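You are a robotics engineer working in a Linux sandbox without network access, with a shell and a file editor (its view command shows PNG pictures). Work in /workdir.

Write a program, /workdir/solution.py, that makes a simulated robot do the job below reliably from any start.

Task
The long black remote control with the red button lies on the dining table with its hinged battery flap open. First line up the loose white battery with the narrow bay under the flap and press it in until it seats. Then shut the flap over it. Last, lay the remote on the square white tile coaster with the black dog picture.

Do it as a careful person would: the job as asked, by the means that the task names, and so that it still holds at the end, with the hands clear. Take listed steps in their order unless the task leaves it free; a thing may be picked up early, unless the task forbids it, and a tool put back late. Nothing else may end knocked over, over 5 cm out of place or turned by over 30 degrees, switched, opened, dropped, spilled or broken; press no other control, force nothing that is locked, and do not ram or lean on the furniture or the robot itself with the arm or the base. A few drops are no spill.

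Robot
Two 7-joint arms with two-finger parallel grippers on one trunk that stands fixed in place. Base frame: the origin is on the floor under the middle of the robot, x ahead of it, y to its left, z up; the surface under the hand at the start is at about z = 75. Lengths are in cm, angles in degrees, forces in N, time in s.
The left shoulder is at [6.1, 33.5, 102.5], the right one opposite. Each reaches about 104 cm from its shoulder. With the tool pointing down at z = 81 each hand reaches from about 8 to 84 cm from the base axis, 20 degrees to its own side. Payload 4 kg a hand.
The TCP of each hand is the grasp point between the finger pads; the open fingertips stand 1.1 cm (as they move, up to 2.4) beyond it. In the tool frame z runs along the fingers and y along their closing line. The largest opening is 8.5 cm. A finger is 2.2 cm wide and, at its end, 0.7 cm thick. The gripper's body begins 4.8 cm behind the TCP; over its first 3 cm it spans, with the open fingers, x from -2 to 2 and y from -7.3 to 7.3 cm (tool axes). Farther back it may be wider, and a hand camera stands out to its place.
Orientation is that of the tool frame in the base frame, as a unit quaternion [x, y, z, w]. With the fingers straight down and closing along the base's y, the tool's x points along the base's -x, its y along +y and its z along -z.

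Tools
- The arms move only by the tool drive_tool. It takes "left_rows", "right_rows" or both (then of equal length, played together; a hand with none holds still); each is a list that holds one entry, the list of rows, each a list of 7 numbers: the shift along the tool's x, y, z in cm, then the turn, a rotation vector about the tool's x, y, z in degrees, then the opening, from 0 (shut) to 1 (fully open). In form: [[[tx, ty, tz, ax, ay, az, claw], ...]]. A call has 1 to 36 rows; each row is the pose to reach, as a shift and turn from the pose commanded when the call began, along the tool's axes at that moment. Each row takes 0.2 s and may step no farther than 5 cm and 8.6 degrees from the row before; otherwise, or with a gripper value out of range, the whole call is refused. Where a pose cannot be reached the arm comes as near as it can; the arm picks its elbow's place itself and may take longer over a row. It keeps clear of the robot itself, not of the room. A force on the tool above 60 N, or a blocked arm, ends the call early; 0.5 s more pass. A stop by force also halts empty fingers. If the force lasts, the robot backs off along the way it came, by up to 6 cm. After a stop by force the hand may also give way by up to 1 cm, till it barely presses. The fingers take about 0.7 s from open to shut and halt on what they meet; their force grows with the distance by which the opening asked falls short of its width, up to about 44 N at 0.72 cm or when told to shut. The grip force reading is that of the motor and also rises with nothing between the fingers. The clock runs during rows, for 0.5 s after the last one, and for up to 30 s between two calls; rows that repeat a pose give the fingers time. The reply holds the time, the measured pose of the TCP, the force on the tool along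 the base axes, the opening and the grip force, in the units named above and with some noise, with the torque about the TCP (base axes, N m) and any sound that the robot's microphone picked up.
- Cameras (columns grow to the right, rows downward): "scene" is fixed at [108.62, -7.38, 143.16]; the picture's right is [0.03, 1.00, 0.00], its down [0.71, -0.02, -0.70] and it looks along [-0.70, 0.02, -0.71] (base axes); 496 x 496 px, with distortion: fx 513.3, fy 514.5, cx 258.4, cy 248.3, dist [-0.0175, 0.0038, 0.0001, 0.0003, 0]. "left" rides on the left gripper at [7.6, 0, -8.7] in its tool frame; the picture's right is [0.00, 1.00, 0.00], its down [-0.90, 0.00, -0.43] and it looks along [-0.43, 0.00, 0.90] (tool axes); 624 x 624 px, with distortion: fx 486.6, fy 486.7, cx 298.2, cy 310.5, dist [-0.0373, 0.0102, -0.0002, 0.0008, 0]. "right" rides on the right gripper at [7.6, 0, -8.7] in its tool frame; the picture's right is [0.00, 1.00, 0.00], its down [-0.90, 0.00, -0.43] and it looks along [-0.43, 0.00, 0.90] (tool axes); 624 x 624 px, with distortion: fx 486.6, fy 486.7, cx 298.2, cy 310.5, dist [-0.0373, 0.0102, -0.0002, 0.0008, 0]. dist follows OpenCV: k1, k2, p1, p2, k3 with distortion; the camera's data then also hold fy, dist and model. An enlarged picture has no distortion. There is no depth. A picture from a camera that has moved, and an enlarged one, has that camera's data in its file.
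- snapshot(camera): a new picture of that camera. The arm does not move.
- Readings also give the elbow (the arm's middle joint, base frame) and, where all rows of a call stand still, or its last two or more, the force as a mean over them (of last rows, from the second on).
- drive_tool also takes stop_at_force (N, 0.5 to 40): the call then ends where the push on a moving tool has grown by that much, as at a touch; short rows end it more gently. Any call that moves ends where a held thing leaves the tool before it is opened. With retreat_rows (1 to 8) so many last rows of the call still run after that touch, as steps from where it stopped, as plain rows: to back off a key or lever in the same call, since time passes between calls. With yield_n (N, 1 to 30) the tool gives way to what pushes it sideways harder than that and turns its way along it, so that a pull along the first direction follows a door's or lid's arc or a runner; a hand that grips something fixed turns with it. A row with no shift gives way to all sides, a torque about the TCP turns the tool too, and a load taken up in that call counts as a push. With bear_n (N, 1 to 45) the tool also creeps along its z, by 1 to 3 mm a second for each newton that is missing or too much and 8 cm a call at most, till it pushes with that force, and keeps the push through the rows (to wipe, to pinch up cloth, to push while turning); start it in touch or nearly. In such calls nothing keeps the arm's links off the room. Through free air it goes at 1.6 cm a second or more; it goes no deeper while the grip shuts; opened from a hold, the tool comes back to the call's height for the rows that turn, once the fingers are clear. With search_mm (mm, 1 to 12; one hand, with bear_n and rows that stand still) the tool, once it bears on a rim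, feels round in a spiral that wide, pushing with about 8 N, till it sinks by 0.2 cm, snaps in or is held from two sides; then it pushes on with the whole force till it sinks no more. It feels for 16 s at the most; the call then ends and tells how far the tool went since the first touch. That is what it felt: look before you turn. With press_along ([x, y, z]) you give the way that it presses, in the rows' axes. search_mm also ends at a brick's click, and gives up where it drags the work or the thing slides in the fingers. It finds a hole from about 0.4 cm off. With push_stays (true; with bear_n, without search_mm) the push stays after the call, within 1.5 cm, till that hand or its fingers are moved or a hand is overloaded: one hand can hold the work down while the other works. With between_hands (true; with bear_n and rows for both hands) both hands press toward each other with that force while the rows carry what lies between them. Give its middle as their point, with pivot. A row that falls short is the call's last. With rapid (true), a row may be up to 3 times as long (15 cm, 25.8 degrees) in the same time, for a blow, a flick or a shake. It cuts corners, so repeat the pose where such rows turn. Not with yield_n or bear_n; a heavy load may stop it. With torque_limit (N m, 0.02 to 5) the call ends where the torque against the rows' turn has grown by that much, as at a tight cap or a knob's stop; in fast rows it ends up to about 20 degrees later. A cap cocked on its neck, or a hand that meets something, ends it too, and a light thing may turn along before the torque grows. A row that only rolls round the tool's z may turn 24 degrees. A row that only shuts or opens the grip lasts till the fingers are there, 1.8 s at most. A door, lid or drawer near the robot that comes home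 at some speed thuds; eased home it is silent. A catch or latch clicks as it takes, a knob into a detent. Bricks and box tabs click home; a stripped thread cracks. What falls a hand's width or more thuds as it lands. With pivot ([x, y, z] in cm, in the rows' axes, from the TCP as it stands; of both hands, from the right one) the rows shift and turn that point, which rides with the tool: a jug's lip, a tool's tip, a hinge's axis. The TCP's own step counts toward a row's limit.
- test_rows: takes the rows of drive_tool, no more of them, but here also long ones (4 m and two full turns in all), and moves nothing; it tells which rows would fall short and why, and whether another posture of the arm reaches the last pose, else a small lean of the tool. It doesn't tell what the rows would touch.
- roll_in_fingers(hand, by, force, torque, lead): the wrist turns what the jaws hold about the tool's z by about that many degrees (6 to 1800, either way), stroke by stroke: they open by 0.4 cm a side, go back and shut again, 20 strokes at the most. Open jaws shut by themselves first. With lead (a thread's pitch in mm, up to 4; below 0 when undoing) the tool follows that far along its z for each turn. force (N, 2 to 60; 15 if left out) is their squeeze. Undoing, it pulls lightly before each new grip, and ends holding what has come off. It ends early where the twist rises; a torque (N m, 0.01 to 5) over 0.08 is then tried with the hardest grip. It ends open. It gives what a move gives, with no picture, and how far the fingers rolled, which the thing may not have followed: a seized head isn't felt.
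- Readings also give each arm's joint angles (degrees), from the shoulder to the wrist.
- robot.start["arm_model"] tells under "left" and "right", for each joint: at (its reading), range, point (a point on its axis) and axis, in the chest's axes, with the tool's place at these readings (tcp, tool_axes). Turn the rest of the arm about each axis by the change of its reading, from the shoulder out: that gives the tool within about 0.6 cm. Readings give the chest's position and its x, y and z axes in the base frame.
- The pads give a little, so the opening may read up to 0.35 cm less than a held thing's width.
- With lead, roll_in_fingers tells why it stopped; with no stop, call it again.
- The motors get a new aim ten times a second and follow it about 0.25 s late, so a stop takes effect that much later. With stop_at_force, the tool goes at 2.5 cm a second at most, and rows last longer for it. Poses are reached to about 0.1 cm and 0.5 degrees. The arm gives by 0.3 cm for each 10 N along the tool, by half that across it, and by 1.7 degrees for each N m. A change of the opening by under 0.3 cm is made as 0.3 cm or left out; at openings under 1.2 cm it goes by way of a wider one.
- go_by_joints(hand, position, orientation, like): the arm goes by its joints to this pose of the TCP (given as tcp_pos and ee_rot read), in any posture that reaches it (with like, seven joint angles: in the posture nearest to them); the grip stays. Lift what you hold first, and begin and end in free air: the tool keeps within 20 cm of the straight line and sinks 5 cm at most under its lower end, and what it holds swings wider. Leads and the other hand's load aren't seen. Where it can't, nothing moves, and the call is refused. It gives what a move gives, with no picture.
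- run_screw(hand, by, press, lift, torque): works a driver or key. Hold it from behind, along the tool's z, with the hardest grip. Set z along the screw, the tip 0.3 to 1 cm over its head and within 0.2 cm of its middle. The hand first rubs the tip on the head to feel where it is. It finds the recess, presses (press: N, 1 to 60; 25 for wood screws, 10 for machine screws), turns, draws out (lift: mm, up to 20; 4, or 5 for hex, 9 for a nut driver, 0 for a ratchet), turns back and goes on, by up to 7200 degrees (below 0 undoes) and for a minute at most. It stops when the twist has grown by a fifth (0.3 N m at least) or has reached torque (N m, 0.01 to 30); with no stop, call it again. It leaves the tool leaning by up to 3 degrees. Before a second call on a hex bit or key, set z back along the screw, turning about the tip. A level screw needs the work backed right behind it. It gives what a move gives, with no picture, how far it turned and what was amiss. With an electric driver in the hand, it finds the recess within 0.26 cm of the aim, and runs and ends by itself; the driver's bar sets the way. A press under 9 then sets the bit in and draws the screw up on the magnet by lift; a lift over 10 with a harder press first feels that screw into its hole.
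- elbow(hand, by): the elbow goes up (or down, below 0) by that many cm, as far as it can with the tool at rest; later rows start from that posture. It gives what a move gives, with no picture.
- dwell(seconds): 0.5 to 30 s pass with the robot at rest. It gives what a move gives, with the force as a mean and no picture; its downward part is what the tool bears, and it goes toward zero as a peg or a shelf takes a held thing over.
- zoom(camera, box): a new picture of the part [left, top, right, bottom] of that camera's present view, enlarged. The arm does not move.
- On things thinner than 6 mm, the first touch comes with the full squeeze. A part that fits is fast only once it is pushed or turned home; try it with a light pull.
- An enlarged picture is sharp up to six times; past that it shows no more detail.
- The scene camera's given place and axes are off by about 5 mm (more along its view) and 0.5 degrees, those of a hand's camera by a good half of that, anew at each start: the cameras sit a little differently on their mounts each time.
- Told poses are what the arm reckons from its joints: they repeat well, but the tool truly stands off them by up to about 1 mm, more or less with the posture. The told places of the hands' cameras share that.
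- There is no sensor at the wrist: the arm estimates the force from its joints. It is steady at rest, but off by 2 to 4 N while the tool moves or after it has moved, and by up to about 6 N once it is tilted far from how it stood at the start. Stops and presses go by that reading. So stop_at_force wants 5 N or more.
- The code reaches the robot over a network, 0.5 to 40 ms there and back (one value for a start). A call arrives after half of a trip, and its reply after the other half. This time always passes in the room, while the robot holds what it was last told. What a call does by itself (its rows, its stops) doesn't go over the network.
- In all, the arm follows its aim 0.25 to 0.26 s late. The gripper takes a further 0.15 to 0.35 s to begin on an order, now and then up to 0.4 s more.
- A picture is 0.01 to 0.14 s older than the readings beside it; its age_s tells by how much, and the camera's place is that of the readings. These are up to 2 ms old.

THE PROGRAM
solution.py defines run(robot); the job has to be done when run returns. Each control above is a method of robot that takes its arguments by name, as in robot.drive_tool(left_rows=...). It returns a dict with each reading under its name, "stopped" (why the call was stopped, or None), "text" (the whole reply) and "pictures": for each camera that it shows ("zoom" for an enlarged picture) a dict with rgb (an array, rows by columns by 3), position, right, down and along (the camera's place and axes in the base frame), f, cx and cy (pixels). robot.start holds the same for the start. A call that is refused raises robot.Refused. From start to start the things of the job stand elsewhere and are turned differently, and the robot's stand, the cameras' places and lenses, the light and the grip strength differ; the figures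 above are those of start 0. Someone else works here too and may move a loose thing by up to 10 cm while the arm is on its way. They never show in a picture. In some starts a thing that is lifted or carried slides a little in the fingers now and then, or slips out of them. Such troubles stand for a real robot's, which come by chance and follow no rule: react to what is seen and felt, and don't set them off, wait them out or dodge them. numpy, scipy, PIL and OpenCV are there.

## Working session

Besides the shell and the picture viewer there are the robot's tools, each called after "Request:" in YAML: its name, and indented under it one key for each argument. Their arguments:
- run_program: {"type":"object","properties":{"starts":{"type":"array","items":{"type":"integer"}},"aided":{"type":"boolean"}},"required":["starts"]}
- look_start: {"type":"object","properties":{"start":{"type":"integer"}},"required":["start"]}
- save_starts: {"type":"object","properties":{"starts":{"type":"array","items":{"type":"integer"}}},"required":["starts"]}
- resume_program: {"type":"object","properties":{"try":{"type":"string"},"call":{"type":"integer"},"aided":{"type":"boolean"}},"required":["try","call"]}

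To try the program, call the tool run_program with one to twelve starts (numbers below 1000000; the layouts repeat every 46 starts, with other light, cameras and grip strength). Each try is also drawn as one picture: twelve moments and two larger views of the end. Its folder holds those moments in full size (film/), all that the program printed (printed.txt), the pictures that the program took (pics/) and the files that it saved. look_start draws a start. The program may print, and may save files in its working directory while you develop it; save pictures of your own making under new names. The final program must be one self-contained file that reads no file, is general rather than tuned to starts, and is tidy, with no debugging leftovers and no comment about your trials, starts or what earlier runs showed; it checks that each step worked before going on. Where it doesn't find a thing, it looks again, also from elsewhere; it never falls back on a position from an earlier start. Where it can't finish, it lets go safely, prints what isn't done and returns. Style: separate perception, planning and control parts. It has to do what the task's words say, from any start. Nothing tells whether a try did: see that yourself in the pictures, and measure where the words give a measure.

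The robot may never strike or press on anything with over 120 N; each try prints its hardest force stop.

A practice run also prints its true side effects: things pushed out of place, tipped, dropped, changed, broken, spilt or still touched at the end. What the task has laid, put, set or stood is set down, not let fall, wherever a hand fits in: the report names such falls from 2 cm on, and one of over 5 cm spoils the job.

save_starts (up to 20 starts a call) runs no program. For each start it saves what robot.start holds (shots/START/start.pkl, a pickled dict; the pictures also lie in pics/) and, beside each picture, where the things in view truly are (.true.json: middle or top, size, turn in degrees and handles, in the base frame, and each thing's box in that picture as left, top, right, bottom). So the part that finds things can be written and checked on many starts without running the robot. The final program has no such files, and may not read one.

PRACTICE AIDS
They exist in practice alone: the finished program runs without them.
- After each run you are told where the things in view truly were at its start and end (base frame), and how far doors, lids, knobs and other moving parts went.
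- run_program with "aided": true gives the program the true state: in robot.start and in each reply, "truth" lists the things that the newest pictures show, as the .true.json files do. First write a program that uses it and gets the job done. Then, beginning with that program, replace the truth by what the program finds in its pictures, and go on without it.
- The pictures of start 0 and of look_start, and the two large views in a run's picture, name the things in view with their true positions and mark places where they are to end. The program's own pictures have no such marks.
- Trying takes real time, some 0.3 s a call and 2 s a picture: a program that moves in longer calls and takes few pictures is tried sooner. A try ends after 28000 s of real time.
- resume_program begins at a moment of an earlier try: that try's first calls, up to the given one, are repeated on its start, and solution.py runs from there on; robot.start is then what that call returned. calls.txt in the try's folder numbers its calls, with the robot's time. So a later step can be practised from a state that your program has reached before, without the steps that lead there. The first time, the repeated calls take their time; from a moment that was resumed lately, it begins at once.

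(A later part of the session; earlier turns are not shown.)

```bash
cd /workdir && sed -n 480,580p src/b_see.py; cat src/c_plan.py | sed -n 1,200p
```

```text
    inland: np.ndarray

    @property
    def on_coaster(self):
        return apart(self.remote, self.coaster) < 1.5


def most_likely(views, candidates, inland, near=None):
    """The best fit on the table and the view it is from; of look-alikes, rather the one near another thing."""
    found = [(fit.quality - 0.25 * view.slack - (0.004 * apart(thing, near) if near else 0.0), thing, view)
             for view in views for thing, fit in candidates(view)
             if on_map(inland, thing.pose[:3, 3]) > -2.0 - max(thing.size) / 2]
    return max(found, key=lambda entry: entry[0])[1:] if found else (None, None)


def showing(views, thing):
    """The hands' views in which most of a thing is in the picture."""
    points = carry(thing.pose, thing.footprint())
    return [view for view in views if view.tool is not None and view.sees(points).mean() > 0.5]


def fit_jointly(views, guesses, reach, doubt):
    """The best of some guesses, each refined in all the views together."""
    views = showing(views, guesses[0])
    if len(views) < 2:
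        return guesses[0]
    return max((fit_thing(views, guess, reach, doubt) for guess in guesses), key=lambda entry: entry[1].match)[0]


def with_support(views, remote, coaster, best_view):
    """The remote as it rests: on the table, flat on the coaster, or propped up by the coaster or the battery."""
    if coaster.is_under(remote.pose[:3, 3], margin=-1.5):
        return at_height(best_view, remote, COASTER_HEIGHT)
    guesses = [replace(remote, base=0.3, flap=flap) for flap in (FLAP_OPEN, 0.0)]
    doubt = {"x": 2.0, "y": 2.0, "yaw": 10.0, "flap": 5.0, "base": 0.7, "tilt_x": 4.0, "tilt_y": 8.0}
    propped = fit_jointly(views, guesses, 1.5, doubt)
    underside = carry(propped.pose, propped.footprint(15))
    heights, on_coaster = underside[:, 2] - TABLE_Z, coaster.is_under(underside, margin=-0.4)
    if not on_coaster.any() and (heights.max() < 1.0 or propped.base < 0.35):
        return remote
    return replace(propped, base=propped.base + max(0.0, np.max(COASTER_HEIGHT * on_coaster - heights) - 0.2))


def with_flap(views, remote):
    """The remote's best fit, with the flap's angle that suits all views together."""
    trials = [[(view, *fit_remote(view, replace(remote, flap=flap), 0.6 + view.slack)) for view in views]
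              for flap in FLAP_GUESSES]
    fits = max(trials, key=lambda trial: sum(fit.match * fit.seen for _, _, fit in trial))
    return max(fits, key=lambda entry: entry[2].quality - 0.25 * entry[0].slack)[1]


def table_shows_through(views, coaster):
    """Does some hand's view show bare table where this coaster would be?"""
    face = patch(coaster.pose, (-4.0, 4.0), (-4.0, 4.0), COASTER_HEIGHT)
    return any(np.mean(view.sees(face) * view.at(view.wood, face)) > 0.15 for view in views if view.tool is not None)


def find_coaster(views, inland, remote, expected):
    """The coaster, or None. A lamp's glare can look like it from one side, but not from the others."""
    def candidates(view):
        return [(coaster, fit) for coaster, fit in coaster_candidates(view, remote, expected)
                if not table_shows_through(views, coaster)]

    return most_likely(views, candidates, inland)[0]


def find_battery(views, inland, remote, coaster):
    """The loose battery, on the table or on the remote; None if it is not in sight."""
    battery, best_view = most_likely(views, lambda view: battery_candidates(view, remote, coaster), inland, near=remote)
    if battery is None or not remote.is_under(battery.pose[:3, 3], margin=3.0):
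        return battery
    guesses = [at_height(best_view, battery, base) for base in (0.5, 0.0, 1.1, 2.0)]
    raised = fit_jointly(views, guesses, 0.8, {"x": 2.0, "y": 2.0, "yaw": 15.0, "base": 1.0, "tilt_y": 5.0})
    if remote.base == 0 and remote.is_under(raised.pose[:3, 3], margin=0.3):
        return replace(raised, base=max(raised.base, PLATE_HEIGHT))
    return at_height(best_view, battery, 0.0)


def read_scene(views, battery_loose, earlier=None):
    """The scene that these views show together. Raises Trouble where the remote or the coaster is missing."""
    inland = table_inland(views)
    remote, best_view = most_likely(views, remote_candidates, inland)
    if remote is None:
        raise Trouble("the remote control is not in sight")
    coaster = find_coaster(views, inland, remote, earlier and earlier.coaster)
    if coaster is None:
        raise Trouble("the coaster is not in sight")
    remote = with_flap(views, with_support(views, remote, coaster, best_view))
    battery = find_battery(views, inland, remote, coaster) if battery_loose else None
    things = [thing for thing in (remote, battery, coaster) if thing]
    return Scene(remote, battery, coaster, find_clutter(views, inland, things), inland)


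# ======================================================================================
# Planning
# ======================================================================================

APPROACH = 9.0                           # a grip is looked at from this far back along the fingers
LEAST_ROOM, AMPLE_ROOM = 0.6, 2.5        # clearance that is needed, and that is enough
LEAST_RUN_OUT, AMPLE_RUN_OUT = 18, 30    # table that is wanted beyond the bay, for the battery can roll
HIGHEST_LIFT = 4.5                       # things are carried low over the table
EASY = 0.8                               # most strain at a place of our own choosing
BATTERY_BITE = 0.3                       # how far the fingertips go below the battery's axis
BAY_LEAN = 15.0                          # the hand leans away from the open flap by this much
BATTERY_IN_BAY = frame(SEAT, X, BAY_LEAN)
BATTERY_BY_BAY = shifted(BATTERY_IN_BAY, (0.0, -3.4, 1.6))


class Arm:
    """What an arm can reach, from its model."""

    def __init__(self, start, name):
        model = start["arm_model"][name]
        shoulder, elbow, wrist = np.array(model["point"])[[1, 3, 5]]
        self.name = name
        self.shoulder = np.asarray(start["chest position"]) + shoulder @ np.asarray(start["chest axes"])
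        self.upper, self.fore, self.hand = (np.linalg.norm(b - a) for a, b in
                                            ((shoulder, elbow), (elbow, wrist), (wrist, model["tcp"])))
        self.span = self.upper + self.fore - 1.5
        self.roll_sign = -np.sign(np.dot(model["axis"][6], np.asarray(model["tool_axes"])[2]))

    def to_wrist(self, tools):
        return tools[..., :3, 3] - self.hand * tools[..., :3, 2] - self.shoulder

    def azimuth(self, tools):
        line = self.to_wrist(tools)
        return np.degrees(np.arctan2(line[..., 1], line[..., 0]))

    def roll(self, tools):
        """How far the hand is rolled from having its camera on the far side; about what the last joint reads."""
        x, z = tools[..., :3, 0], tools[..., :3, 2]
        level = x + x[..., 2:] / (1 - z[..., 2:]) * (z - Z)
        return wrap(np.degrees(np.arctan2(level[..., 1], level[..., 0])) - self.azimuth(tools))

    def heading(self, tools):
        return self.azimuth(tools) + self.roll(tools)

    def strain(self, tools):
        """0 for a comfortable pose, 1 at the limit of the arm's stretch, roll, wrist bend or reach across the body."""
        line = self.to_wrist(tools)
        stretch = np.linalg.norm(line, axis=-1)
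        fold = np.arccos(np.clip((stretch ** 2 + self.fore ** 2 - self.upper ** 2) / (2 * stretch * self.fore), -1, 1))
        pitch, azimuth = np.arcsin(line[..., 2] / stretch) - fold, np.radians(self.azimuth(tools))
        forearm = np.stack([np.cos(pitch) * np.cos(azimuth), np.cos(pitch) * np.sin(azimuth), np.sin(pitch)], -1)
        bend = np.degrees(np.arccos(np.clip(np.sum(forearm * tools[..., :3, 2], axis=-1), -1, 1)))
        across = -np.sign(self.shoulder[1]) * np.degrees(azimuth)
        return np.maximum(0.0, np.max([1 + (stretch - self.span) / 8, (40 - stretch) / 10, (across - 25) / 45,
                                       (np.abs(self.roll(tools)) - 70) / 70, (bend - 80) / 25], axis=0))

    def within_reach(self, tool):
        """The pose drawn in toward the shoulder as far as needed."""
        line = self.to_wrist(tool)
        excess = max(0.0, 1 - np.sqrt(self.span ** 2 - line[2] ** 2) / np.hypot(*line[:2]))
        return shifted(tool, -excess * line * (1, 1, 0))

    def blend(self, a, b, shares, turned=None, roll=None):
        """Poses part way from a to b, turning the way round that the wrist allows."""
        first = self.azimuth(a) + (self.roll(a) if roll is None else roll)
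        last = self.heading(b)
        swing_a, swing_b = (Rotation.from_matrix(pointing(0, heading)[:3, :3].T @ tool[:3, :3]).as_rotvec(degrees=True)
                            for tool, heading in ((a, first), (b, last)))
        return [pointing(a[:3, 3] + share * (b[:3, 3] - a[:3, 3]), first + part * (last - first))
                @ turn(swing_a + part * (swing_b - swing_a), 1.0)
                for share, part in zip(shares, shares if turned is None else turned)]

    def path(self, waypoints, step, angle, roll=None):
        """Poses through the waypoints, after the first, at most step cm and about angle degrees apart."""
        poses = []
        for a, b in zip(waypoints, waypoints[1:]):
            probe = [a] + self.blend(a, b, np.arange(1, 9) / 8, roll=roll)
            swept = 8 * max(turned_by(p, q) for p, q in zip(probe, probe[1:]))
            count = max(1, int(np.ceil(max(np.linalg.norm(b[:3, 3] - a[:3, 3]) / step, swept / angle))))
            poses += self.blend(a, b, np.arange(1, count + 1) / count, roll=roll)
            roll = None
        return poses


def turned_by(a, b):
    return np.degrees(np.arccos(np.clip((np.trace(a[:3, :3].T @ b[:3, :3]) - 1) / 2, -1, 1)))


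@lru_cache(maxsize=None)
def gripper_cloud(gap):
    parts = gripper_shape(gap)
    return np.vstack([cloud(parts[:6], 0.4), cloud(parts[6:], 1.0)])


def nearest(tree, points, radius=0.0):
    """Least clearance, up to AMPLE_ROOM, between the points and balls of this radius round those of a tree."""
    far = AMPLE_ROOM + radius
    if tree.n:
        points = points[np.all((points > tree.mins - far) & (points < tree.maxes + far), axis=1)]
    if not tree.n or not len(points):
        return AMPLE_ROOM
    return min(far, tree.query(points, distance_upper_bound=far)[0].min()) - radius


def cramped(room):
    """Cost of a small clearance."""
    return (1 - room / AMPLE_ROOM) ** 2 * 2


# ---- ways to hold and press the things -------------------------------------------------

@dataclass(frozen=True, eq=False)
class Grip:
    name: tuple
    hold: np.ndarray                     # the tool in the thing's frame
    opening: float
    width: float
    lift: float                          # how high the thing is carried; 0 to drag it
    cost: float


def body_grips(flap):
    """Across the remote's width, upright or slanted from either end, wherever the flap leaves room."""
    own = cKDTree(cloud(remote_shape(flap), 0.3))
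    for along, heading, tilt in itertools.product((1.0, 3.0, 5.0, 6.5, -2.3), (90, -90), (0, 15, 30, 42, 54)):
        hold = backed(pointing((0.0, along, 0.35 + 1.1 * sind(tilt)), heading, tilt), fingertip(REMOTE_WIDTH))
        hand = np.vstack([carry(backed(hold, back), gripper_cloud(FULL_GAP)) for back in (-0.45, 1.5, 3.5, 6.0)])
        if nearest(own, hand[np.abs(hand[:, 0]) < 4.1]) > 0.8:
            yield Grip(("body", along, heading, tilt), hold, FULL_GAP, REMOTE_WIDTH, 2.5,
                       0.06 * abs(along - 1.0) + 0.012 * tilt)


def flap_grips(flap):
    """A pinch on the open flap's side, to draw in a remote whose body is out of reach."""
    for side, slant in itertools.product((1, -1), (25, 35, 45) if flap > 100 else ()):
        hold = np.eye(4)
        fingers, closing = np.array([side * sind(slant), cosd(slant), 0.0]), -side * Z
        hold[:3] = np.c_[np.cross(closing, fingers), closing, fingers, (-1.5 * side, -3.2, -0.75)]
        yield Grip(("flap", side, slant), backed(flap_frame(flap) @ hold, fingertip(1.7)), 4.3, 1.7, 0.0, 1.5)


@lru_cache(maxsize=None)
def remote_grips(flap):
    return [*body_grips(flap), *flap_grips(flap)]


def battery_grip(heading, tilt=0, lean=0):
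    """Upright grips across the battery suit the bay; the others only serve to fetch it."""
    width = BATTERY_LENGTH if heading % 180 else 2 * BATTERY_RADIUS
    bite = BATTERY_BITE + (0.08 if tilt or heading % 180 else 0.0)
    hold = turn(X, lean) @ pointing(0, heading, tilt) @ frame((0.7 * sind(tilt), 0.0, bite - fingertip(width)))
    return Grip(("battery", heading, tilt, lean), hold, width + 1.4, width, 1.5, 0.02 * tilt + 0.1 * width)


def end_look(end, out, heading, tilt):
    """The open hand in the battery's frame, with its camera this far out from the middle, looking at one end."""
    hold = turn(Z, end) @ pointing((out, 0.0, 19.0), heading, tilt) @ frame(-CAMERA)
    return Grip(("look", end, out, heading, tilt), hold, FULL_GAP, 0.0, 0.0, 0.03 * (14 - out) + 0.004 * tilt)


END_LOOKS = [end_look(end, out, *way)
             for end in (0, 180) for out in (8, 11, 14) for way in ((0, 0), (180, 45), (180, 60))]
UPRIGHT_GRIPS = [battery_grip(heading) for heading in (0, 180)]
BATTERY_GRIPS = [battery_grip(heading, tilt) for heading in (0, 90, 180, 270) for tilt in (0, 20, 35, 50)]


def flap_push(angle, heading):
    """The shut hand in the remote's frame, with the edge of its fingertips on the flap at this angle."""
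    return backed(pointing(carry(flap_frame(angle), (0.0, -4.2, 0.0)) + (0.0, 1.1, 0.1), heading), fingertip(0.0))


def behind_flap(heading):
    return backed(pointing((0.0, 2.0, 5.8), heading), fingertip(0.0))


def battery_push(height, heading):
    """The shut hand in the remote's frame, with its fingertips at this height over the bay."""
    return backed(pointing((0.0, SEAT[1] - 0.2, height), heading), fingertip(0.0))


def pressing_poses(heading):
    return np.array([shifted(behind_flap(heading), 5 * Z), behind_flap(heading), flap_push(60, heading),
                     flap_push(0, heading), battery_push(1.8, heading), battery_push(10.0, heading)])


def bay_poses(grip):
    return np.array([BATTERY_BY_BAY @ grip.hold, BATTERY_IN_BAY @ grip.hold, backed(BATTERY_IN_BAY @ grip.hold, 6.0)])


# ---- choosing the hand, the grip, the place and the way --------------------------------

def shortlist(goals, costs):
    """Indices of some of the cheapest goals, and of the cheapest in each patch of the table."""
    order = [k for k in np.argsort(costs) if np.isfinite(costs[k])]
    patches = {}
    for k in order:
        patches.setdefault((goals[k].x // 8, goals[k].y // 8, goals[k].yaw // 120), k)
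    return sorted({*order[:21:3], *list(patches.values())[:25]})
```

```bash
cd /workdir && sed -n 200,420p src/c_plan.py
```

```text
@dataclass(frozen=True)
class Plan:
    arm: Arm
    grip: Grip
    route: list                          # tool poses from the grip on
    goal: object = None                  # the thing as it is to lie


class Planner:
    """Plans for one scene. Each kind of plan comes as a series, the cheapest first."""

    def __init__(self, arms, scene, blame, padding):
        """blame holds what speaks against each arm and grip; padding is added round the other things on the table."""
        self.arms, self.scene, self.blame, self.padding = arms, scene, blame, padding
        things = {"remote": scene.remote, "battery": scene.battery, "coaster": scene.coaster}
        self.trees = {name: cKDTree(cloud(thing.shape, 0.4) if thing else np.zeros((0, 3)))
                      for name, thing in things.items()}
        self.trees["clutter"] = cKDTree(scene.clutter)

    def room(self, tool, points, ignore):
        """Clearance of points that ride with the tool, from all but the things named."""
        points = carry(tool, points)
        return min(nearest(tree, points, self.padding if name == "clutter" else 0.0)
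                   for name, tree in self.trees.items() if name not in ignore)

    def hand_room(self, tool, gap, ignore):
        """Clearance of the hand on its way down to a pose."""
        way = [backed(tool, back) for back in (0, 2, 5, APPROACH)] + [shifted(backed(tool, APPROACH), 5 * Z)]
        return min(self.room(pose, gripper_cloud(gap), ignore) for pose in way)

    def grasps(self, thing, grips, ignore):
        """(cost, arm, grip) for each grip that an arm can take on the thing as it lies."""
        options = []
        for arm, grip in itertools.product(self.arms, grips):
            tool = thing.pose @ grip.hold
            strain = arm.strain(np.array([tool, backed(tool, 4.0)])).max()
            blame = self.blame[arm.name, grip.name]
            room = self.hand_room(tool, grip.opening, ignore) if strain <= 1 and blame < 1 else 0.0
            if room >= LEAST_ROOM:
                options.append((grip.cost + strain ** 2 + cramped(room) + blame, arm, grip))
        return sorted(options, key=lambda option: option[0])

    def route(self, arm, grip, load, start, end, lifts, ignore):
        """A low way to carry a load: straight if that is clear, else round or over. (cost, tool poses) or None."""
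        points = np.vstack([gripper_cloud(grip.width), load])
        line = (end[:3, 3] - start[:3, 3]) * (1, 1, 0)
        sideways = np.cross(Z, line) / max(np.linalg.norm(line), 1e-6)
        bends = [(0.5, 0.5, 0), (0.6, 0.0, 0), (1.0, 0.0, 0), (0.4, 1.0, 0)]
        bends += [(share, turned, side * aside) for aside in (6, 12, 18) for side in (1, -1)
                  for share, turned in ((0.5, 0.5), (0.8, 1.0), (0.3, 0.0))]
        best = None
        for lift, (share, turned, aside) in itertools.product(lifts, bends):
            cost = 0.25 * (lift - lifts[0]) + 0.03 * abs(aside) + 0.1 * abs(share - turned)
            if best and cost >= best[0] - 0.05:
                continue
            first, last = (shifted(pose, max(0.0, start[2, 3] + lift - pose[2, 3]) * Z) for pose in (start, end))
            middle = shifted(arm.blend(first, last, [share], [turned])[0], aside * sideways)
            poses = arm.path([first, middle, last, end], 2.0, 12.0)
            if arm.strain(np.array(poses)).max() > 1.03 or on_map(self.scene.inland, middle[:3, 3]) < 2.0 and aside:
                continue
            rooms = np.array(list(itertools.takewhile(lambda room: room >= LEAST_ROOM,
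                                                      (self.room(pose, points, ignore) for pose in poses))))
            cost += 0.15 * cramped(rooms).sum()
            if len(rooms) < len(poses) or best and cost >= best[0]:
                continue
            lowered = (shifted(pose, (start[2, 3] - pose[2, 3]) * Z) for pose in poses)
            cost += min(1.0, 0.2 * sum(self.room(pose, load, ignore) < 1.0 for pose in lowered))
            if best is None or cost < best[0]:
                best = cost, [start, first, middle, last, end]
        return best

    def transfers(self, name, thing, grips, goals, costs):
        """Plans that carry a thing to one of the goals."""
        poses = np.array([goal.pose for goal in goals]).reshape(-1, 4, 4)
        options = []
        for cost, arm, grip in self.grasps(thing, grips, {"remote", "battery", "coaster"} if thing.base else {name}):
            start, ends = thing.pose @ grip.hold, poses @ grip.hold
            strain = arm.strain(ends)
            effort = (np.linalg.norm(poses[:, :2, 3] - thing.pose[:2, 3], axis=1) * 0.015
                      + np.abs(arm.heading(ends) - arm.heading(start)) * 0.003) * (1 if grip.lift else 3)
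            total = np.where(strain <= 1, cost + costs + strain ** 2 + effort, np.inf)
            options += [(total[k], arm, grip, goals[k]) for k in shortlist(goals, total)]
        plans = []
        for cost, arm, grip, goal in sorted(options, key=lambda option: option[0])[:150]:
            while plans and plans[0][0] < cost + 0.3:
                yield plans.pop(0)[1]
            ignore = {name, "coaster"} if goal.base else {name}
            end = goal.pose @ grip.hold
            if self.hand_room(end, grip.opening, ignore) < LEAST_ROOM:
                continue
            load = carry(inverse(thing.pose @ grip.hold), self.trees[name].data)
            lift = grip.lift + max(0.0, goal.base - thing.base)
            lifts = (lift, min(lift + 2.0, HIGHEST_LIFT)) if grip.lift else (0.0,)
            way = self.route(arm, grip, load, thing.pose @ grip.hold, end, lifts, ignore)
            if way:
                plans = sorted(plans + [(cost + way[0], Plan(arm, grip, way[1], goal))], key=lambda entry: entry[0])
        yield from (plan for _, plan in plans)

    def picks(self, grips):
        """The grasps on the battery that there would be with the remote out of the way."""
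        return self.grasps(self.scene.battery, grips, {"battery", "remote"})

    def battery_looks(self):
        """Plans that bring a hand's camera to where it sees an end of the battery."""
        battery = self.scene.battery
        for _, arm, grip in self.grasps(battery, END_LOOKS, {"battery"}):
            tool = battery.pose @ grip.hold
            sight = np.linspace(carry(tool, CAMERA), battery.pose[:3, 3], 60)[:-7]
            if self.room(np.eye(4), sight, {"battery", "coaster"}) > 0.5:
                yield Plan(arm, grip, [tool])

    def supported(self, remote):
        """Does the remote lie flat on the table, with table under the places that get pressed?"""
        return remote.base == 0 and on_map(self.scene.inland, carry(remote.pose, SEAT - 2 * Y)) > 0.5

    def run_out(self, poses):
        """How much table there is, straight on from the open end of a remote at each of these poses."""
        track = np.array([(0.0, -REMOTE_LENGTH / 2 - way, 0.0, 1.0) for way in range(AMPLE_RUN_OUT)])
        on_table = on_map(self.scene.inland, track @ np.swapaxes(poses, -1, -2)) > 0
        return np.logical_and.accumulate(on_table, axis=-1).sum(axis=-1)

    def insertions(self):
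        """Plans that take the battery to the bay, with its plus end to the plus contact."""
        remote, battery = self.scene.remote, self.scene.battery
        if not self.supported(remote) or nearest(self.trees["coaster"], self.trees["remote"].data) < 0.3:
            return
        for _, arm, grip in self.grasps(battery, UPRIGHT_GRIPS, {"battery"}):
            if self.bay_is_free(remote, arm, grip):
                start, (beside, seated, _) = battery.pose @ grip.hold, remote.pose @ bay_poses(grip)
                load = carry(inverse(grip.hold), cloud(BATTERY_SHAPE))
                way = self.route(arm, grip, load, start, beside, (grip.lift, 3.2, HIGHEST_LIFT), {"battery"})
                if way:
                    yield Plan(arm, grip, way[1] + [seated])

    def bay_is_free(self, remote, arm, grip):
        tools = remote.pose @ bay_poses(grip)
        return arm.strain(tools).max() <= 1 and all(
            self.room(tool, gripper_cloud(2.2), {"battery", "remote"}) >= LEAST_ROOM for tool in tools[:3])

    def presses(self, remote=None):
        """Plans that bring a shut hand upright over the bay and the flap."""
        remote = remote or self.scene.remote
        options = []
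        for arm, heading in itertools.product(self.arms if self.supported(remote) else (), (90, -90)):
            tools = remote.pose @ pressing_poses(heading)
            grip = Grip(("press", heading), behind_flap(heading), opening=0.0, width=0.0, lift=0.0, cost=0.0)
            strain, blame = arm.strain(tools).max(), self.blame[arm.name, grip.name]
            room = min(self.room(tool, gripper_cloud(0.0), {"battery", "remote", "coaster"}) for tool in tools)
            if strain <= 1 and blame < 1 and room >= LEAST_ROOM:
                options.append((strain + blame, Plan(arm, grip, list(tools), heading)))
        return [plan for _, plan in sorted(options, key=lambda option: option[0])]

    def layings(self):
        """Plans that lay the remote on the middle of the coaster."""
        remote, goals = self.scene.remote, self.on_coaster()
        grips = [grip for grip in remote_grips(round(remote.flap, -1)) if grip.lift]
        return self.transfers("remote", remote, grips, goals, np.zeros(len(goals)))

    def on_coaster(self):
        coaster = self.scene.coaster
        return [self.scene.remote.laid(coaster.x, coaster.y, yaw, COASTER_HEIGHT) for yaw in range(0, 360, 10)]

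    def free_places(self, thing, margins, yaw_step):
        """New places on the bare table for a thing, with a cost for lying near anything."""
        grid = table_grid(0.5, 1.0)
        room = self.scene.inland - 2.0
        for name, margin in margins.items():
            if self.trees[name].n:
                flat = cKDTree(self.trees[name].data[:, :2])
                room = np.minimum(room, flat.query(grid[..., :2], distance_upper_bound=20.0)[0].clip(0, 20) - margin)
        spots = grid[::2, ::2][room[::2, ::2] > 0]
        spots = spots[np.any([np.linalg.norm(spots - arm.shoulder, axis=1) < arm.span + 12 for arm in self.arms], 0)]
        goals, costs = [], []
        for yaw in range(0, 360, yaw_step):
            least = on_map(room, spots[:, None] + carry(turn(Z, yaw), thing.footprint())).min(axis=1)
            if abs(wrap(yaw - thing.yaw)) < 20:
                least[np.hypot(spots[:, 0] - thing.x, spots[:, 1] - thing.y) < 4] = 0
            goals += [thing.laid(x, y, yaw) for x, y, _ in spots[least > 0]]
            costs += list(0.1 * np.maximum(0, 4 - least[least > 0]))
        return goals, np.array(costs)

    def remote_moves(self, to_insert, to_shut):
        """Plans that move the remote to where the steps still to come can be done, or else nearer to there."""
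        remote, battery = self.scene.remote, self.scene.battery
        goals, costs = self.free_places(remote, {"clutter": 4.0, "battery": 5.0, "coaster": 2.5}, 15)
        poses = np.array([goal.pose for goal in goals]).reshape(-1, 1, 4, 4)

        def least_strain(choices):
            strain = np.min([arm.strain(poses @ holds).max(axis=1) + cost for arm, holds, cost in choices]
                            or [np.zeros(len(goals))], axis=0)
            return np.where(strain <= EASY, strain ** 2, 3 + np.minimum(strain, 4) / 2)

        ends = np.array([goal.pose for goal in self.on_coaster()])
        finals = [(arm, grip.hold[None], grip.cost) for arm, grip in itertools.product(self.arms, remote_grips(0))
                  if grip.cost < 0.5 and arm.strain(ends @ grip.hold).min() <= EASY]
        costs = costs + least_strain(finals) * (0.5 if to_shut else 1.0)
        if to_shut:
            costs += least_strain([(arm, pressing_poses(heading)[[0, 3]], 0.0)
                                   for arm in self.arms for heading in (90, -90)])
        if to_insert:
            costs += least_strain([(arm, bay_poses(grip), 0.0) for _, arm, grip in self.picks(UPRIGHT_GRIPS)])
            costs += 0.03 * (AMPLE_RUN_OUT - self.run_out(poses[:, 0]))
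            toward = (battery.pose[:3, 3] - (poses[:, 0] @ BATTERY_BY_BAY)[:, :3, 3]) * (1, 1, 0)
            behind_bay = np.maximum(0, np.sum(toward * poses[:, 0, :3, 1], axis=1))
            costs += 0.025 * np.linalg.norm(toward, axis=1) + 0.03 * behind_bay
        return self.transfers("remote", remote, remote_grips(round(remote.flap / 3) * 3), goals, costs)

    def battery_moves(self):
        """Plans that move the battery to where an upright hand can take it."""
        battery, remote, grips = self.scene.battery, self.scene.remote, BATTERY_GRIPS
        goals, costs = self.free_places(battery, {"clutter": 7.0, "remote": 6.0, "coaster": 4.0}, 30)
        poses = np.array([goal.pose for goal in goals]).reshape(-1, 4, 4)
        strain = np.min([arm.strain(poses @ grip.hold) for arm in self.arms for grip in UPRIGHT_GRIPS], axis=0)
        if battery.base:                 # it lies on the remote: lean away from the flap, and come upright on the way
            lean = BAY_LEAN * np.sign(carry(inverse(battery.pose) @ remote.pose, HINGE)[1])
            grips = [battery_grip(heading, tilt, lean) for heading in (0, 180) for tilt in (0, 20, 35)]
            goals = [replace(goal, tilt_x=-lean) for goal in goals]
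        return self.transfers("battery", battery, grips, goals, np.where(strain <= EASY, costs + strain, np.inf))
```

```bash
cd /workdir && sed -n 1,250p src/d_act.py
```

```text
# ======================================================================================
# Control
# ======================================================================================

TRAVEL_Z = TABLE_Z + CLUTTER_TOP + 5.0
TRAVEL, CARRY, CREEP = (4.0, 6.5), (1.2, 4.0), (0.15, 1.0)      # cm and degrees per row
PADDINGS = (0.5, -0.1)                   # round other things: ample, and tight where there is no other way
SQUEEZE = 1.1                            # asking for this much less than a thing's width gives the full grip
USUAL_POSTURE = [0.0, 20.0, 0.0, 85.0, 0.0, 70.0, 0.0]          # elbow up, shoulder and wrist not flipped
MOST_ROWS = 36                           # in one call
MOST_ROUNDS = 30                         # of looking and taking a step


class Hand:
    """One arm with its gripper and camera."""

    def __init__(self, robot, name):
        self.robot, self.name, self.arm = robot, name, Arm(robot.start, name)
        self.reading = robot.start
        self.aim = self.pose             # the commanded pose; it differs from the measured one after a push
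        self.opening = self.gap
        self.sounds = ""
        self.holding = self.fell_short = False
        self.mount = camera_mount(View(robot.start["pictures"][name], self.pose, self.gap))

    @property
    def pose(self):
        pose = frame(self.reading[self.name + "_tcp_pos"])
        pose[:3, :3] = Rotation.from_quat(self.reading[self.name + "_ee_rot"]).as_matrix()
        return pose

    @property
    def gap(self):
        return self.reading[self.name + "_finger_gap"]

    @property
    def joints(self):
        return [float(angle) for angle in self.reading[self.name + "_joint angles"]]

    @property
    def roll(self):
        """The present roll, counted the way round that the last joint is wound."""
        joint = self.arm.roll_sign * self.joints[6]
        return joint + wrap(self.arm.roll(self.pose) - joint)

    @property
    def twisted(self):
        """Has the shoulder or the wrist flipped, or has a joint run into its stop?"""
        return self.fell_short or min(self.joints[1], self.joints[5]) < 0 or abs(self.joints[0]) > 120

    @property
    def tip_height(self):
        """Height of the lowest point of the fingertips over the table."""
        return carry(self.pose, np.vstack(pad_shape(self.gap)))[:, 2].min() - TABLE_Z

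    def is_at(self, pose):
        return np.linalg.norm(self.pose[:3, 3] - pose[:3, 3]) < 1.5 and turned_by(self.pose, pose) < 6

    def rows(self, poses):
        rows, before, here = [], np.zeros(3), inverse(self.aim)
        for pose in poses:
            step = here @ pose
            short = Rotation.from_matrix(step[:3, :3]).as_rotvec(degrees=True)
            long = short * (1 - 360 / max(np.linalg.norm(short), 1e-9)) if short.any() else short
            before = min(short, long, key=lambda option: np.linalg.norm(option - before))
            rows.append([float(value) for value in (*step[:3, 3], *before, self.opening / FULL_GAP)])
        return {self.name + "_rows": [rows]}

    def drive(self, poses, **options):
        """One call through these poses. False if it was stopped."""
        self.reading = self.robot.drive_tool(**self.rows(poses), **options)
        self.sounds += str(self.reading.get("heard") or "")
        stopped, fell_short = self.reading["stopped"], "out of reach" in self.reading["text"]
        self.holding &= "left the tool" not in self.reading["text"] and self.gap > self.opening + 0.4
        self.fell_short |= fell_short
        held_off = np.linalg.norm(poses[-1][:3, 3] - self.pose[:3, 3]) > 0.35
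        self.aim = poses[-1] if held_off and not stopped and not fell_short else self.pose
        return not stopped

    def follow(self, waypoints, pace, **options):
        """Go through the waypoints and settle. False if the move was stopped or fell short."""
        poses = self.arm.path([self.pose, *waypoints], *pace, roll=self.roll)
        poses = [self.arm.within_reach(pose) if pace == TRAVEL else pose for pose in poses]
        return all(self.drive(part + part[-1:] * 2, **options) and self.is_at(part[-1])
                   for part in (poses[k:k + 22] for k in range(0, len(poses), 22)))

    def move(self, *waypoints, pace=CARRY, **options):
        if not self.follow(waypoints, pace, **options):
            raise Trouble(f"the {self.name} hand did not get to its place")

    def way_to(self, goal):
        """Waypoints to a pose over the top of everything, unless it is close by."""
        if np.linalg.norm(self.pose[:3, 3] - goal[:3, 3]) < 3 and turned_by(self.pose, goal) < 15:
            return [goal]
        above = [shifted(pose, max(0.0, TRAVEL_Z - pose[2, 3]) * Z) for pose in (self.pose, goal)]
        return [*map(self.arm.within_reach, above), goal]

    def untwist(self):
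        """High over the table, bring the arm back to its usual posture, if it can get there."""
        goal = lookouts(self.name)[0]
        for start in (shifted(self.pose, max(0.0, goal[2, 3] - 5.0 - self.pose[2, 3]) * Z), goal):
            self.follow([start], TRAVEL)
            if self.pose[2, 3] < TRAVEL_Z - 1:
                return
            with suppress(self.robot.Refused):
                self.reading = self.robot.go_by_joints(
                    hand=self.name, position=goal[:3, 3].tolist(), like=USUAL_POSTURE,
                    orientation=Rotation.from_matrix(goal[:3, :3]).as_quat().tolist())
                self.aim, self.fell_short = self.pose, False
                return

    def travel(self, goal, opening=FULL_GAP):
        if self.twisted:
            self.untwist()
        way = self.way_to(self.arm.within_reach(goal))
        if self.pose[2, 3] < TRAVEL_Z - 1 and len(way) > 1:
            self.move(way.pop(0), pace=TRAVEL)
        self.opening = opening
        self.move(*way, pace=TRAVEL)

    def park(self):
        waiting = lookouts(self.name)[1]
        if np.linalg.norm(self.pose[:3, 3] - waiting[:3, 3]) > 2:
            self.travel(waiting)

    def can_follow(self, waypoints):
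        """Ask the arm whether it gets through the waypoints without falling short."""
        way = [self.pose, *self.way_to(self.arm.within_reach(backed(waypoints[0], APPROACH))), *waypoints]
        for angle in (20, 35, 60, 90):
            poses = self.arm.path(way, 60.0, angle, self.roll)
            if len(poses) <= MOST_ROWS:
                break
        try:
            return not any("fall short" in key for key in self.robot.test_rows(**self.rows(poses)))
        except self.robot.Refused:
            return True

    def set_opening(self, opening):
        self.opening = opening
        self.drive([self.pose] * 2)

    def touch_down(self, depth, force):
        """Creep straight down by at most depth. True if something stopped the hand."""
        return not self.follow([shifted(self.pose, -depth * Z)], CREEP, stop_at_force=force)

    def press_down(self, forces, sound):
        """Press straight down, harder each time, until the sound is heard. True if it was."""
        for force in forces:
            if sound not in self.sounds:
                self.drive([shifted(self.pose, -depth * Z) for depth in np.linspace(0, 1.0 + 0.1 * force, 25)[1:]],
                           stop_at_force=force)
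        return sound in self.sounds

    def release(self, opening):
        """Open the fingers and draw them back gently."""
        self.set_opening(opening)
        self.follow([backed(self.pose, 3.0)], (0.5, 2.0))
        self.follow([self.arm.within_reach(backed(self.pose, APPROACH - 3.0))], CARRY)

    def look(self, around=None, radius=None):
        """A view from this hand's camera; enlarged to this radius round a place, if one is given."""
        picture = self.robot.snapshot(camera=self.name)["pictures"][self.name]
        if self.mount is None and self.gap > FULL_GAP - 0.1:
            self.mount = camera_mount(View(picture, self.pose, self.gap))
        view = View(picture, self.pose, self.gap, self.mount)
        if around is None:
            return view
        half = min(radius * view.scale(around), min(view.rgb.shape[:2]) / 2 - 1)
        centre = np.clip(view.project(around), half, np.array(view.rgb.shape[1::-1]) - 1 - half)
        zoomed = self.robot.zoom(camera=self.name, box=[int(edge) for edge in (*(centre - half), *(centre + half))])
        return View(zoomed["pictures"]["zoom"], self.pose, self.gap, self.mount)


def lookouts(name):
    """Poses from which a hand looks at the table: ahead, from the side (where it also waits), and spare ones."""
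    side = 1 if name == "left" else -1
    return [pointing((55, side * 18, 115), 0, 38), pointing((54, side * 38, 104), side * 130, -22),
            pointing((66, side * 8, 108), side * -20, 20), pointing((58, side * 32, 110), side * 15, 15)]


class Job:
    """Looks, takes the next step that the scene calls for, checks it, and looks again."""

    def __init__(self, robot):
        self.robot = robot
        self.hands = {name: Hand(robot, name) for name in HANDS}
        self.blame = Counter()
        self.scene = self.plan = None
        self.close_views = []            # taken at the end of a step, for the next survey
        self.oriented = None             # the battery as last seen with its plus end known
        self.times_moved = 0             # how often the remote was put in a better place
        self.inserting = False           # the battery was last carried toward the bay, the right way round
        self.in_bay = self.seated = self.latched = False

    # ---- looking ----

    def scene_view(self):
        return View(self.robot.snapshot(camera="scene")["pictures"]["scene"])

    def look_round(self, stops):
        views = []
        for hand in sorted(self.hands.values(), key=lambda hand: hand.pose[2, 3]):
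            for stop in stops:
                hand.travel(lookouts(hand.name)[stop])
                views.append(hand.look())
        return views + [self.scene_view()]

    def survey(self, thorough):
        views, self.close_views = self.close_views, []
        views += self.look_round((0, 2, 3, 1) if thorough else (0, 1))
        self.scene = read_scene(views, not self.in_bay, self.scene)
        remote, battery = self.scene.remote, self.scene.battery
        if self.inserting and (battery is None or lies_in_bay(battery, remote)):
            self.scene, self.in_bay = replace(self.scene, battery=None), True
        self.inserting = False
        self.latched &= remote.flap < 25
        if not (battery or self.in_bay or remote.base):
            raise Trouble("the battery is not in sight")

    # ---- shared moves ----

    def choose(self, plans):
        """The first of the plans that its arm can follow, or None. A grip is given up after some refusals."""
        refusals = Counter()
        for plan in plans:
            if refusals[plan.arm, plan.grip] < 5:
                if self.hands[plan.arm.name].can_follow(plan.route):
                    return plan
                refusals[plan.arm, plan.grip] += 1
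        return None

    def begin(self, plan, pose, opening):
        """Clear the other hand away and bring the plan's hand to a pose."""
        self.plan = plan
        for hand in self.hands.values():
            if hand.name != plan.arm.name:
                hand.park()
        hand = self.hands[plan.arm.name]
        hand.travel(pose, opening)
        return hand

    def shut_on(self, hand, grip, name):
        hand.set_opening(grip.width - SQUEEZE)
        hand.holding = abs(hand.gap - grip.width) < 0.45
        if not hand.holding:
            hand.release(grip.opening)
            raise Trouble(f"the grip on the {name} missed")

    def take_remote(self, plan):
        remote, grip = self.scene.remote, plan.grip
```

```bash
cd /workdir && sed -n 250,490p src/d_act.py; cat dev/hook.py
```

```text
        remote, grip = self.scene.remote, plan.grip
        hand = self.begin(plan, backed(remote.pose @ grip.hold, APPROACH), grip.opening)
        remote = refind_remote(hand.look(), remote)
        hand.move(backed(remote.pose @ grip.hold, 4.0))
        remote = refind_remote(hand.look(), remote)
        hand.move(backed(remote.pose @ grip.hold, 3.0), remote.pose @ grip.hold, pace=(0.4, 2.0), stop_at_force=8)
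        self.shut_on(hand, grip, "remote control")
        return hand

    def take_battery(self, plan):
        battery, grip = self.scene.battery, plan.grip
        hand = self.begin(plan, backed(battery.pose @ grip.hold, APPROACH), grip.opening)
        battery = refind_battery(hand.look(), battery)
        hand.move(backed(battery.pose @ grip.hold, 2.5))
        view = hand.look()
        battery = refind_battery(view, battery)
        if grip in UPRIGHT_GRIPS and abs(wrap(with_polarity(view, battery).yaw - battery.yaw)) > 90:
            self.oriented = None
            raise Trouble("the battery lies the other way round")
        tool = battery.pose @ grip.hold
        hand.move(backed(tool, 1.8), backed(tool, 0.4), pace=(0.3, 2.0), stop_at_force=8)
        if battery.base:
            hand.follow([backed(tool, -0.3)], CREEP, stop_at_force=6)
        else:
            hand.move(tool, pace=CREEP, stop_at_force=8)
            felt_table = hand.touch_down(1.0, 6) and abs(hand.tip_height) < 0.5
            hand.move(shifted(tool, felt_table * hand.tip_height * Z))
        self.shut_on(hand, grip, "battery")
        return hand

    def convey(self, hand, waypoints, **options):
        """Carry what the hand holds through the waypoints."""
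        arrived = hand.follow(waypoints, CARRY, **options)
        if not hand.holding:
            raise Slip("the thing slipped out of the fingers")
        if not arrived:
            raise Trouble("the hand was stopped while carrying")

    def set_down(self, hand, plan):
        """Lower what the hand holds till it rests, and let go. A touch that comes too early is felt for again."""
        rest = plan.route[-1][2, 3]
        for force in (9, 12, 15):
            hand.touch_down(hand.pose[2, 3] - rest + 2.0, force)
            if not hand.holding or hand.pose[2, 3] < rest + 0.5:
                break
        slipped = not hand.holding
        hand.release(plan.grip.opening)
        if slipped:
            raise Slip("the thing slipped out of the fingers while it was set down")

    def let_go(self):
        """Put down whatever a hand still holds, and draw low hands back."""
        for hand in self.hands.values():
            if hand.holding:
                hand.touch_down(TRAVEL_Z - TABLE_Z, 9)
                hand.release(min(hand.gap + 1.4, FULL_GAP))
            elif hand.tip_height < 5.0:
                hand.follow([backed(hand.pose, 6.0)], (0.5, 2.0), stop_at_force=15)

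    # ---- the steps ----

    def move_remote(self, plan):
        print(f"Moving the remote control with the {plan.arm.name} hand.")
        hand = self.take_remote(plan)
        if plan.grip.lift:
            self.convey(hand, plan.route[1:-1])
            self.set_down(hand, plan)
        else:
            self.convey(hand, plan.route[1:-1], stop_at_force=15)
            hand.release(plan.grip.opening)
        self.times_moved += 1

    def move_battery(self, plan):
        print(f"Moving the battery with the {plan.arm.name} hand.")
        hand = self.take_battery(plan)
        self.convey(hand, plan.route[1:-1])
        self.set_down(hand, plan)

    def orient_battery(self, planner):
        """Find out which end of the battery is plus, unless it lies as it did when that was seen. True if known."""
        battery, known = self.scene.battery, self.oriented
        if not (known and apart(known, battery) < 1.0 and abs(sind(known.yaw - battery.yaw)) < 0.2):
            plan = self.choose(planner.battery_looks())
            if plan is None:
                return False
            hand = self.begin(plan, plan.route[0], plan.grip.opening)
            view = hand.look(battery.pose[:3, 3], 5.0)
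            self.oriented = with_polarity(view, refind_battery(view, battery))
            hand.park()
        self.scene = replace(self.scene, battery=self.oriented)
        return True

    def line_up(self, hand, remote, grasp, offset):
        """Look at the held battery and the bay, and bring the battery to this offset from its seat."""
        view = hand.look()
        grasp, fit = battery_in_hand(view, grasp)
        if fit.match < 0.45 or abs(grasp[0, 3]) > 1.3 or abs(grasp[2, 0]) > sind(12):
            raise Trouble("the battery sits badly in the fingers")
        remote = refind_remote(view, remote, view.cover(placed(BATTERY_SHAPE, view.tool @ grasp), 0.2))
        self.convey(hand, [remote.pose @ shifted(BATTERY_IN_BAY, offset) @ inverse(grasp)], stop_at_force=8)
        return remote, grasp

    def enter_bay(self, hand, grasp):
        """Lower the held battery until it stands between the contacts."""
        remote, grasp = self.line_up(hand, self.scene.remote, grasp, (0.0, -0.6, 1.6))
        for aside in (0.0, 0.25, -0.25, 0.5, -0.5):
            remote, grasp = self.line_up(hand, remote, grasp, (aside, 0.0, 1.5))
            hand.touch_down(1.6, 6)
            if hand.holding and carry(inverse(remote.pose) @ hand.pose, grasp[:3, 3])[2] < SEAT[2] + 0.9:
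                return
            self.convey(hand, [shifted(hand.pose, 0.8 * Z)])
        raise Trouble("the battery does not enter the bay")

    def insert_battery(self, plan):
        print(f"Putting the battery into the bay with the {plan.arm.name} hand.")
        hand = self.take_battery(plan)
        others = [other.look() for other in self.hands.values() if other is not hand] + [self.scene_view()]
        if any(bare_share(view, self.scene.remote) > 0.3 for view in others):
            raise Trouble("the remote control is not where it was")
        self.inserting = True
        self.convey(hand, plan.route[1:-1])
        hand.sounds = ""
        try:
            self.enter_bay(hand, inverse(plan.grip.hold))
        except Trouble:
            if hand.holding:
                self.convey(hand, plan.route[-2:0:-1], stop_at_force=12)
            raise
        self.seated, self.in_bay = hand.press_down((16,), "snap"), True
        hand.release(2.0)

    def close_bay(self, plan):
        """Check the battery, press it home if it has not snapped in, then shut the flap."""
        remote, heading = self.scene.remote, plan.goal
        hand = self.begin(plan, remote.pose @ battery_push(10.0, heading), 0.0)
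        view = hand.look()
        remote = refind_remote(view, remote)
        if remote.flap > 90 and not battery_in_bay(view, remote):
            self.in_bay = self.seated = False
            raise Trouble("the battery is not in the bay")
        if not self.seated:
            print("Pressing the battery home.")
            hand.sounds = ""
            hand.move(remote.pose @ battery_push(3.2, heading), stop_at_force=8)
            hand.touch_down(1.8, 6)
            snapped = hand.press_down((18, 30, 40), "snap")
            self.seated = snapped or -0.5 < hand.tip_height - SEAT[2] - BATTERY_RADIUS < 0.2
            hand.move(remote.pose @ battery_push(10.0, heading))
            if not self.seated:
                self.in_bay = False
                raise Trouble("the battery does not seat")
            remote = refind_remote(hand.look(), remote)
        print(f"Shutting the flap with the {plan.arm.name} hand.")
        hand.sounds = ""
        start = remote.pose @ (behind_flap(heading) if remote.flap > 70 else flap_push(remote.flap + 25, heading))
        hand.move(shifted(start, (hand.pose[2, 3] - start[2, 3]) * Z))
        arc = [remote.pose @ flap_push(angle, heading) for angle in range(120, 5, -8) if angle < remote.flap + 20]
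        hand.move(start, *arc, pace=(0.5, 2.0), stop_at_force=15)
        hand.touch_down(1.2, 6)
        self.latched = hand.press_down((18, 30, 40), "click") or hand.tip_height < HINGE[2] + 0.15
        hand.move(shifted(hand.pose, 6 * Z))
        if not self.latched:
            raise Trouble("the flap does not latch")

    def lay_remote(self, plan):
        print(f"Laying the remote control on the coaster with the {plan.arm.name} hand.")
        hand = self.take_remote(plan)
        self.convey(hand, plan.route[1:-1])
        self.set_down(hand, plan)
        hand.follow([hand.arm.within_reach(shifted(hand.pose, (TRAVEL_Z - hand.pose[2, 3]) * Z))], TRAVEL)
        self.close_views = [hand.look()]

    # ---- the order of the steps ----

    def planner(self, padding):
        return Planner([hand.arm for hand in self.hands.values()], self.scene, self.blame, padding)

    def choices(self, padding):
        """(step, plans) in the order in which they are to be tried."""
        planner = self.planner(padding)
        if self.in_bay:
            yield (self.lay_remote, planner.layings()) if self.latched else (self.close_bay, planner.presses())
            yield self.move_remote, planner.remote_moves(to_insert=False, to_shut=not self.latched)
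        elif self.scene.remote.base:
            yield self.move_remote, planner.remote_moves(to_insert=False, to_shut=True)
        elif self.scene.battery.base:
            yield self.move_battery, planner.battery_moves()
        elif planner.picks(UPRIGHT_GRIPS) and self.orient_battery(planner):
            planner = self.planner(padding)
            steps = [(self.insert_battery, planner.insertions() if planner.presses() else ()),
                     (self.move_remote, planner.remote_moves(to_insert=True, to_shut=True))]
            near_edge = planner.run_out(self.scene.remote.pose) < LEAST_RUN_OUT
            yield from reversed(steps) if near_edge and self.times_moved < 2 else steps
            if apart(self.scene.battery, self.scene.remote) < REMOTE_LENGTH:
                yield self.move_battery, planner.battery_moves()
        else:
            yield self.move_battery, planner.battery_moves()
            if planner.picks(BATTERY_GRIPS):
                yield self.move_remote, planner.remote_moves(to_insert=False, to_shut=True)

    def take_next_step(self):
        for padding in PADDINGS:
            for step, plans in self.choices(padding):
                plan = self.choose(plans)
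                if plan:
                    return step(plan)
        self.plan = None
        raise Trouble("no way to go on is in sight")

    def left_to_do(self):
        done = {"seat the battery": self.seated, "shut the flap": self.latched,
                "lay the remote control on the coaster": self.latched and self.scene.on_coaster}
        return [step for step in done if not done[step]]

    def run(self):
        at_a_loss = 0                    # rounds in a row that gave no plan
        for _ in range(MOST_ROUNDS):
            self.plan = None
            try:
                self.survey(thorough=at_a_loss > 0)
                if not self.left_to_do():
                    print("Done: the battery is seated, the flap is shut and the remote control lies on the coaster.")
                    return
                self.take_next_step()
            except (Trouble, self.robot.Refused) as trouble:
                print(f"Trouble: {trouble}.")
                self.let_go()
                if self.plan:
                    self.blame[self.plan.arm.name, self.plan.grip.name] += getattr(trouble, "blame", Trouble.blame)
                    at_a_loss = 0
                    continue
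            self.blame = Counter({way: blame / 2 for way, blame in self.blame.items()})
            at_a_loss = 0 if self.plan else at_a_loss + 1
            if at_a_loss == 3:
                break
        print("Not done:", "; ".join(self.left_to_do()))


def run(robot):
    Job(robot).run()


# ---------------- development hooks (not part of the final program) ----------------
import pickle as _pk, time as _tm
_N = [0]; _T = {}
def _truth(o):
    t = o.get("truth")
    if t:
        for x in (t["things"] if isinstance(t, dict) else t): _T[x["name"]] = x
def _brief():
    return {k[-6:]: (t["centre"], t.get("yaw"), t.get("tilt")) if "now" not in t else t["now"] for k, t in _T.items() if k in ("battery", "remote control", "remote control battery flap", "tile coaster")}
_log = open("log.txt", "w")
def _say(*a): print(*a, file=_log, flush=True)
_vinit = View.__init__
def _v(self, picture, tool=None, gap=None, mount=None):
    _vinit(self, picture, tool, gap, mount); _N[0] += 1; self.n = _N[0]
    _pk.dump((picture, tool, gap, mount), open(f"v{self.n:03d}.pkl", "wb"))
View.__init__ = _v
_look = Hand.look
def _l(self, *a):
    v = _look(self, *a); _say("  look", v.n, self.name, _brief(), carry(inverse(self.pose), _LAST[0]["pictures"][self.name]["position"]).round(2)); return v
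Hand.look = _l
_drive = Hand.drive
def _d(self, poses, **o):
    r = _drive(self, poses, **o); q = self.reading; h = self.name
    _say(f"  t={q['t']} {h[0]} n={len(poses)} { {k: v for k, v in o.items() if k != 'press_along'} } p={q[h+'_tcp_pos']} err={(self.pose[:3,3]-poses[-1][:3,3]).round(2)} {turned_by(self.pose, poses[-1]):.1f} F={q[h+'_ft_force']} gap={self.gap} g={q[h+'_gripper_force']} tip={self.tip_height:.2f} j={[round(x) for x in q[h+'_joint angles']]}",
         [k[:90] + (": " + str(q[k])[:150]) for k in q if not k.startswith(("left_", "right_", "chest")) and "allow" not in k and k not in ("t", "text", "stopped", "truth", "pictures")] or "")
    return r
Hand.drive = _d
def _wrap(name, fmt):
    f = globals()[name]
    def g(*a, **k):
        r = f(*a, **k); _say("   ", name, fmt(a, r)); return r
    globals()[name] = g
def _th(t): return t and type(t).__name__[0] + str([round(float(v), 2) for v in t.__dict__.values()])
_wrap("read_scene", lambda a, r: f"{_th(r.remote)} {_th(r.battery)} {_th(r.coaster)} views {[v.n for v in a[0]]}")
_wrap("nub_contrast", lambda a, r: round(r, 3))
_wrap("battery_in_hand", lambda a, r: f"{r[0][:3,3].round(2)} pitch {np.degrees(np.arcsin(r[0][2,0])):.1f} m{r[1].match:.2f} s{r[1].seen:.2f}")
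_ft = fit_thing
def _close(name):
    f = globals()[name]
    def g(*a, **k):
        def spy(*b, **kk):
            t, fit = _ft(*b, **kk); _say("   ", name, a[0].n, _th(t), f"m{fit.match:.2f} s{fit.seen:.2f}"); return t, fit
        globals()["fit_thing"] = spy
        try: return f(*a, **k)
        finally: globals()["fit_thing"] = _ft
    globals()[name] = g
for _n in ("refind_remote", "refind_battery", "battery_in_bay"): _close(_n)
_cf = Hand.can_follow
def _c(self, w):
    r = _cf(self, w)
    if not r: _say("   refused plan", self.name, [p[:3, 3].round(1).tolist() for p in w], [round(float(self.arm.roll(p))) for p in w])
    return r
Hand.can_follow = _c
_begin = Job.begin
def _b(self, plan, *a):
    _say("PLAN", plan.arm.name, plan.grip.name, _th(plan.goal) if hasattr(plan.goal, "x") else plan.goal, [p[:3, 3].round(1).tolist() for p in plan.route]); return _begin(self, plan, *a)
Job.begin = _b
_pr = print
def print(*a, **k):
    _pr(*a, **k)
    if "file" not in k: _pr("##", *a, file=_log, flush=True)

_LAST = [None]
class _Spy:
    def __init__(s, r): s._r = r
    def __getattr__(s, k): return getattr(s._r, k)
    def test_rows(s, **k):
        o = s._r.test_rows(**k)
        if any("fall short" in x for x in o): _say("   test_rows", len(list(k.values())[0][0]), o["text"][:420].replace("\n", " | "))
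        return o
    def snapshot(s, **k):
        o = s._r.snapshot(**k); _T.clear(); _truth(o); _LAST[0] = o; return o
_run = run
def run(robot):
    t = _tm.process_time()
    try: _run(_Spy(robot))
    finally: _say("cpu", round(_tm.process_time() - t))
```

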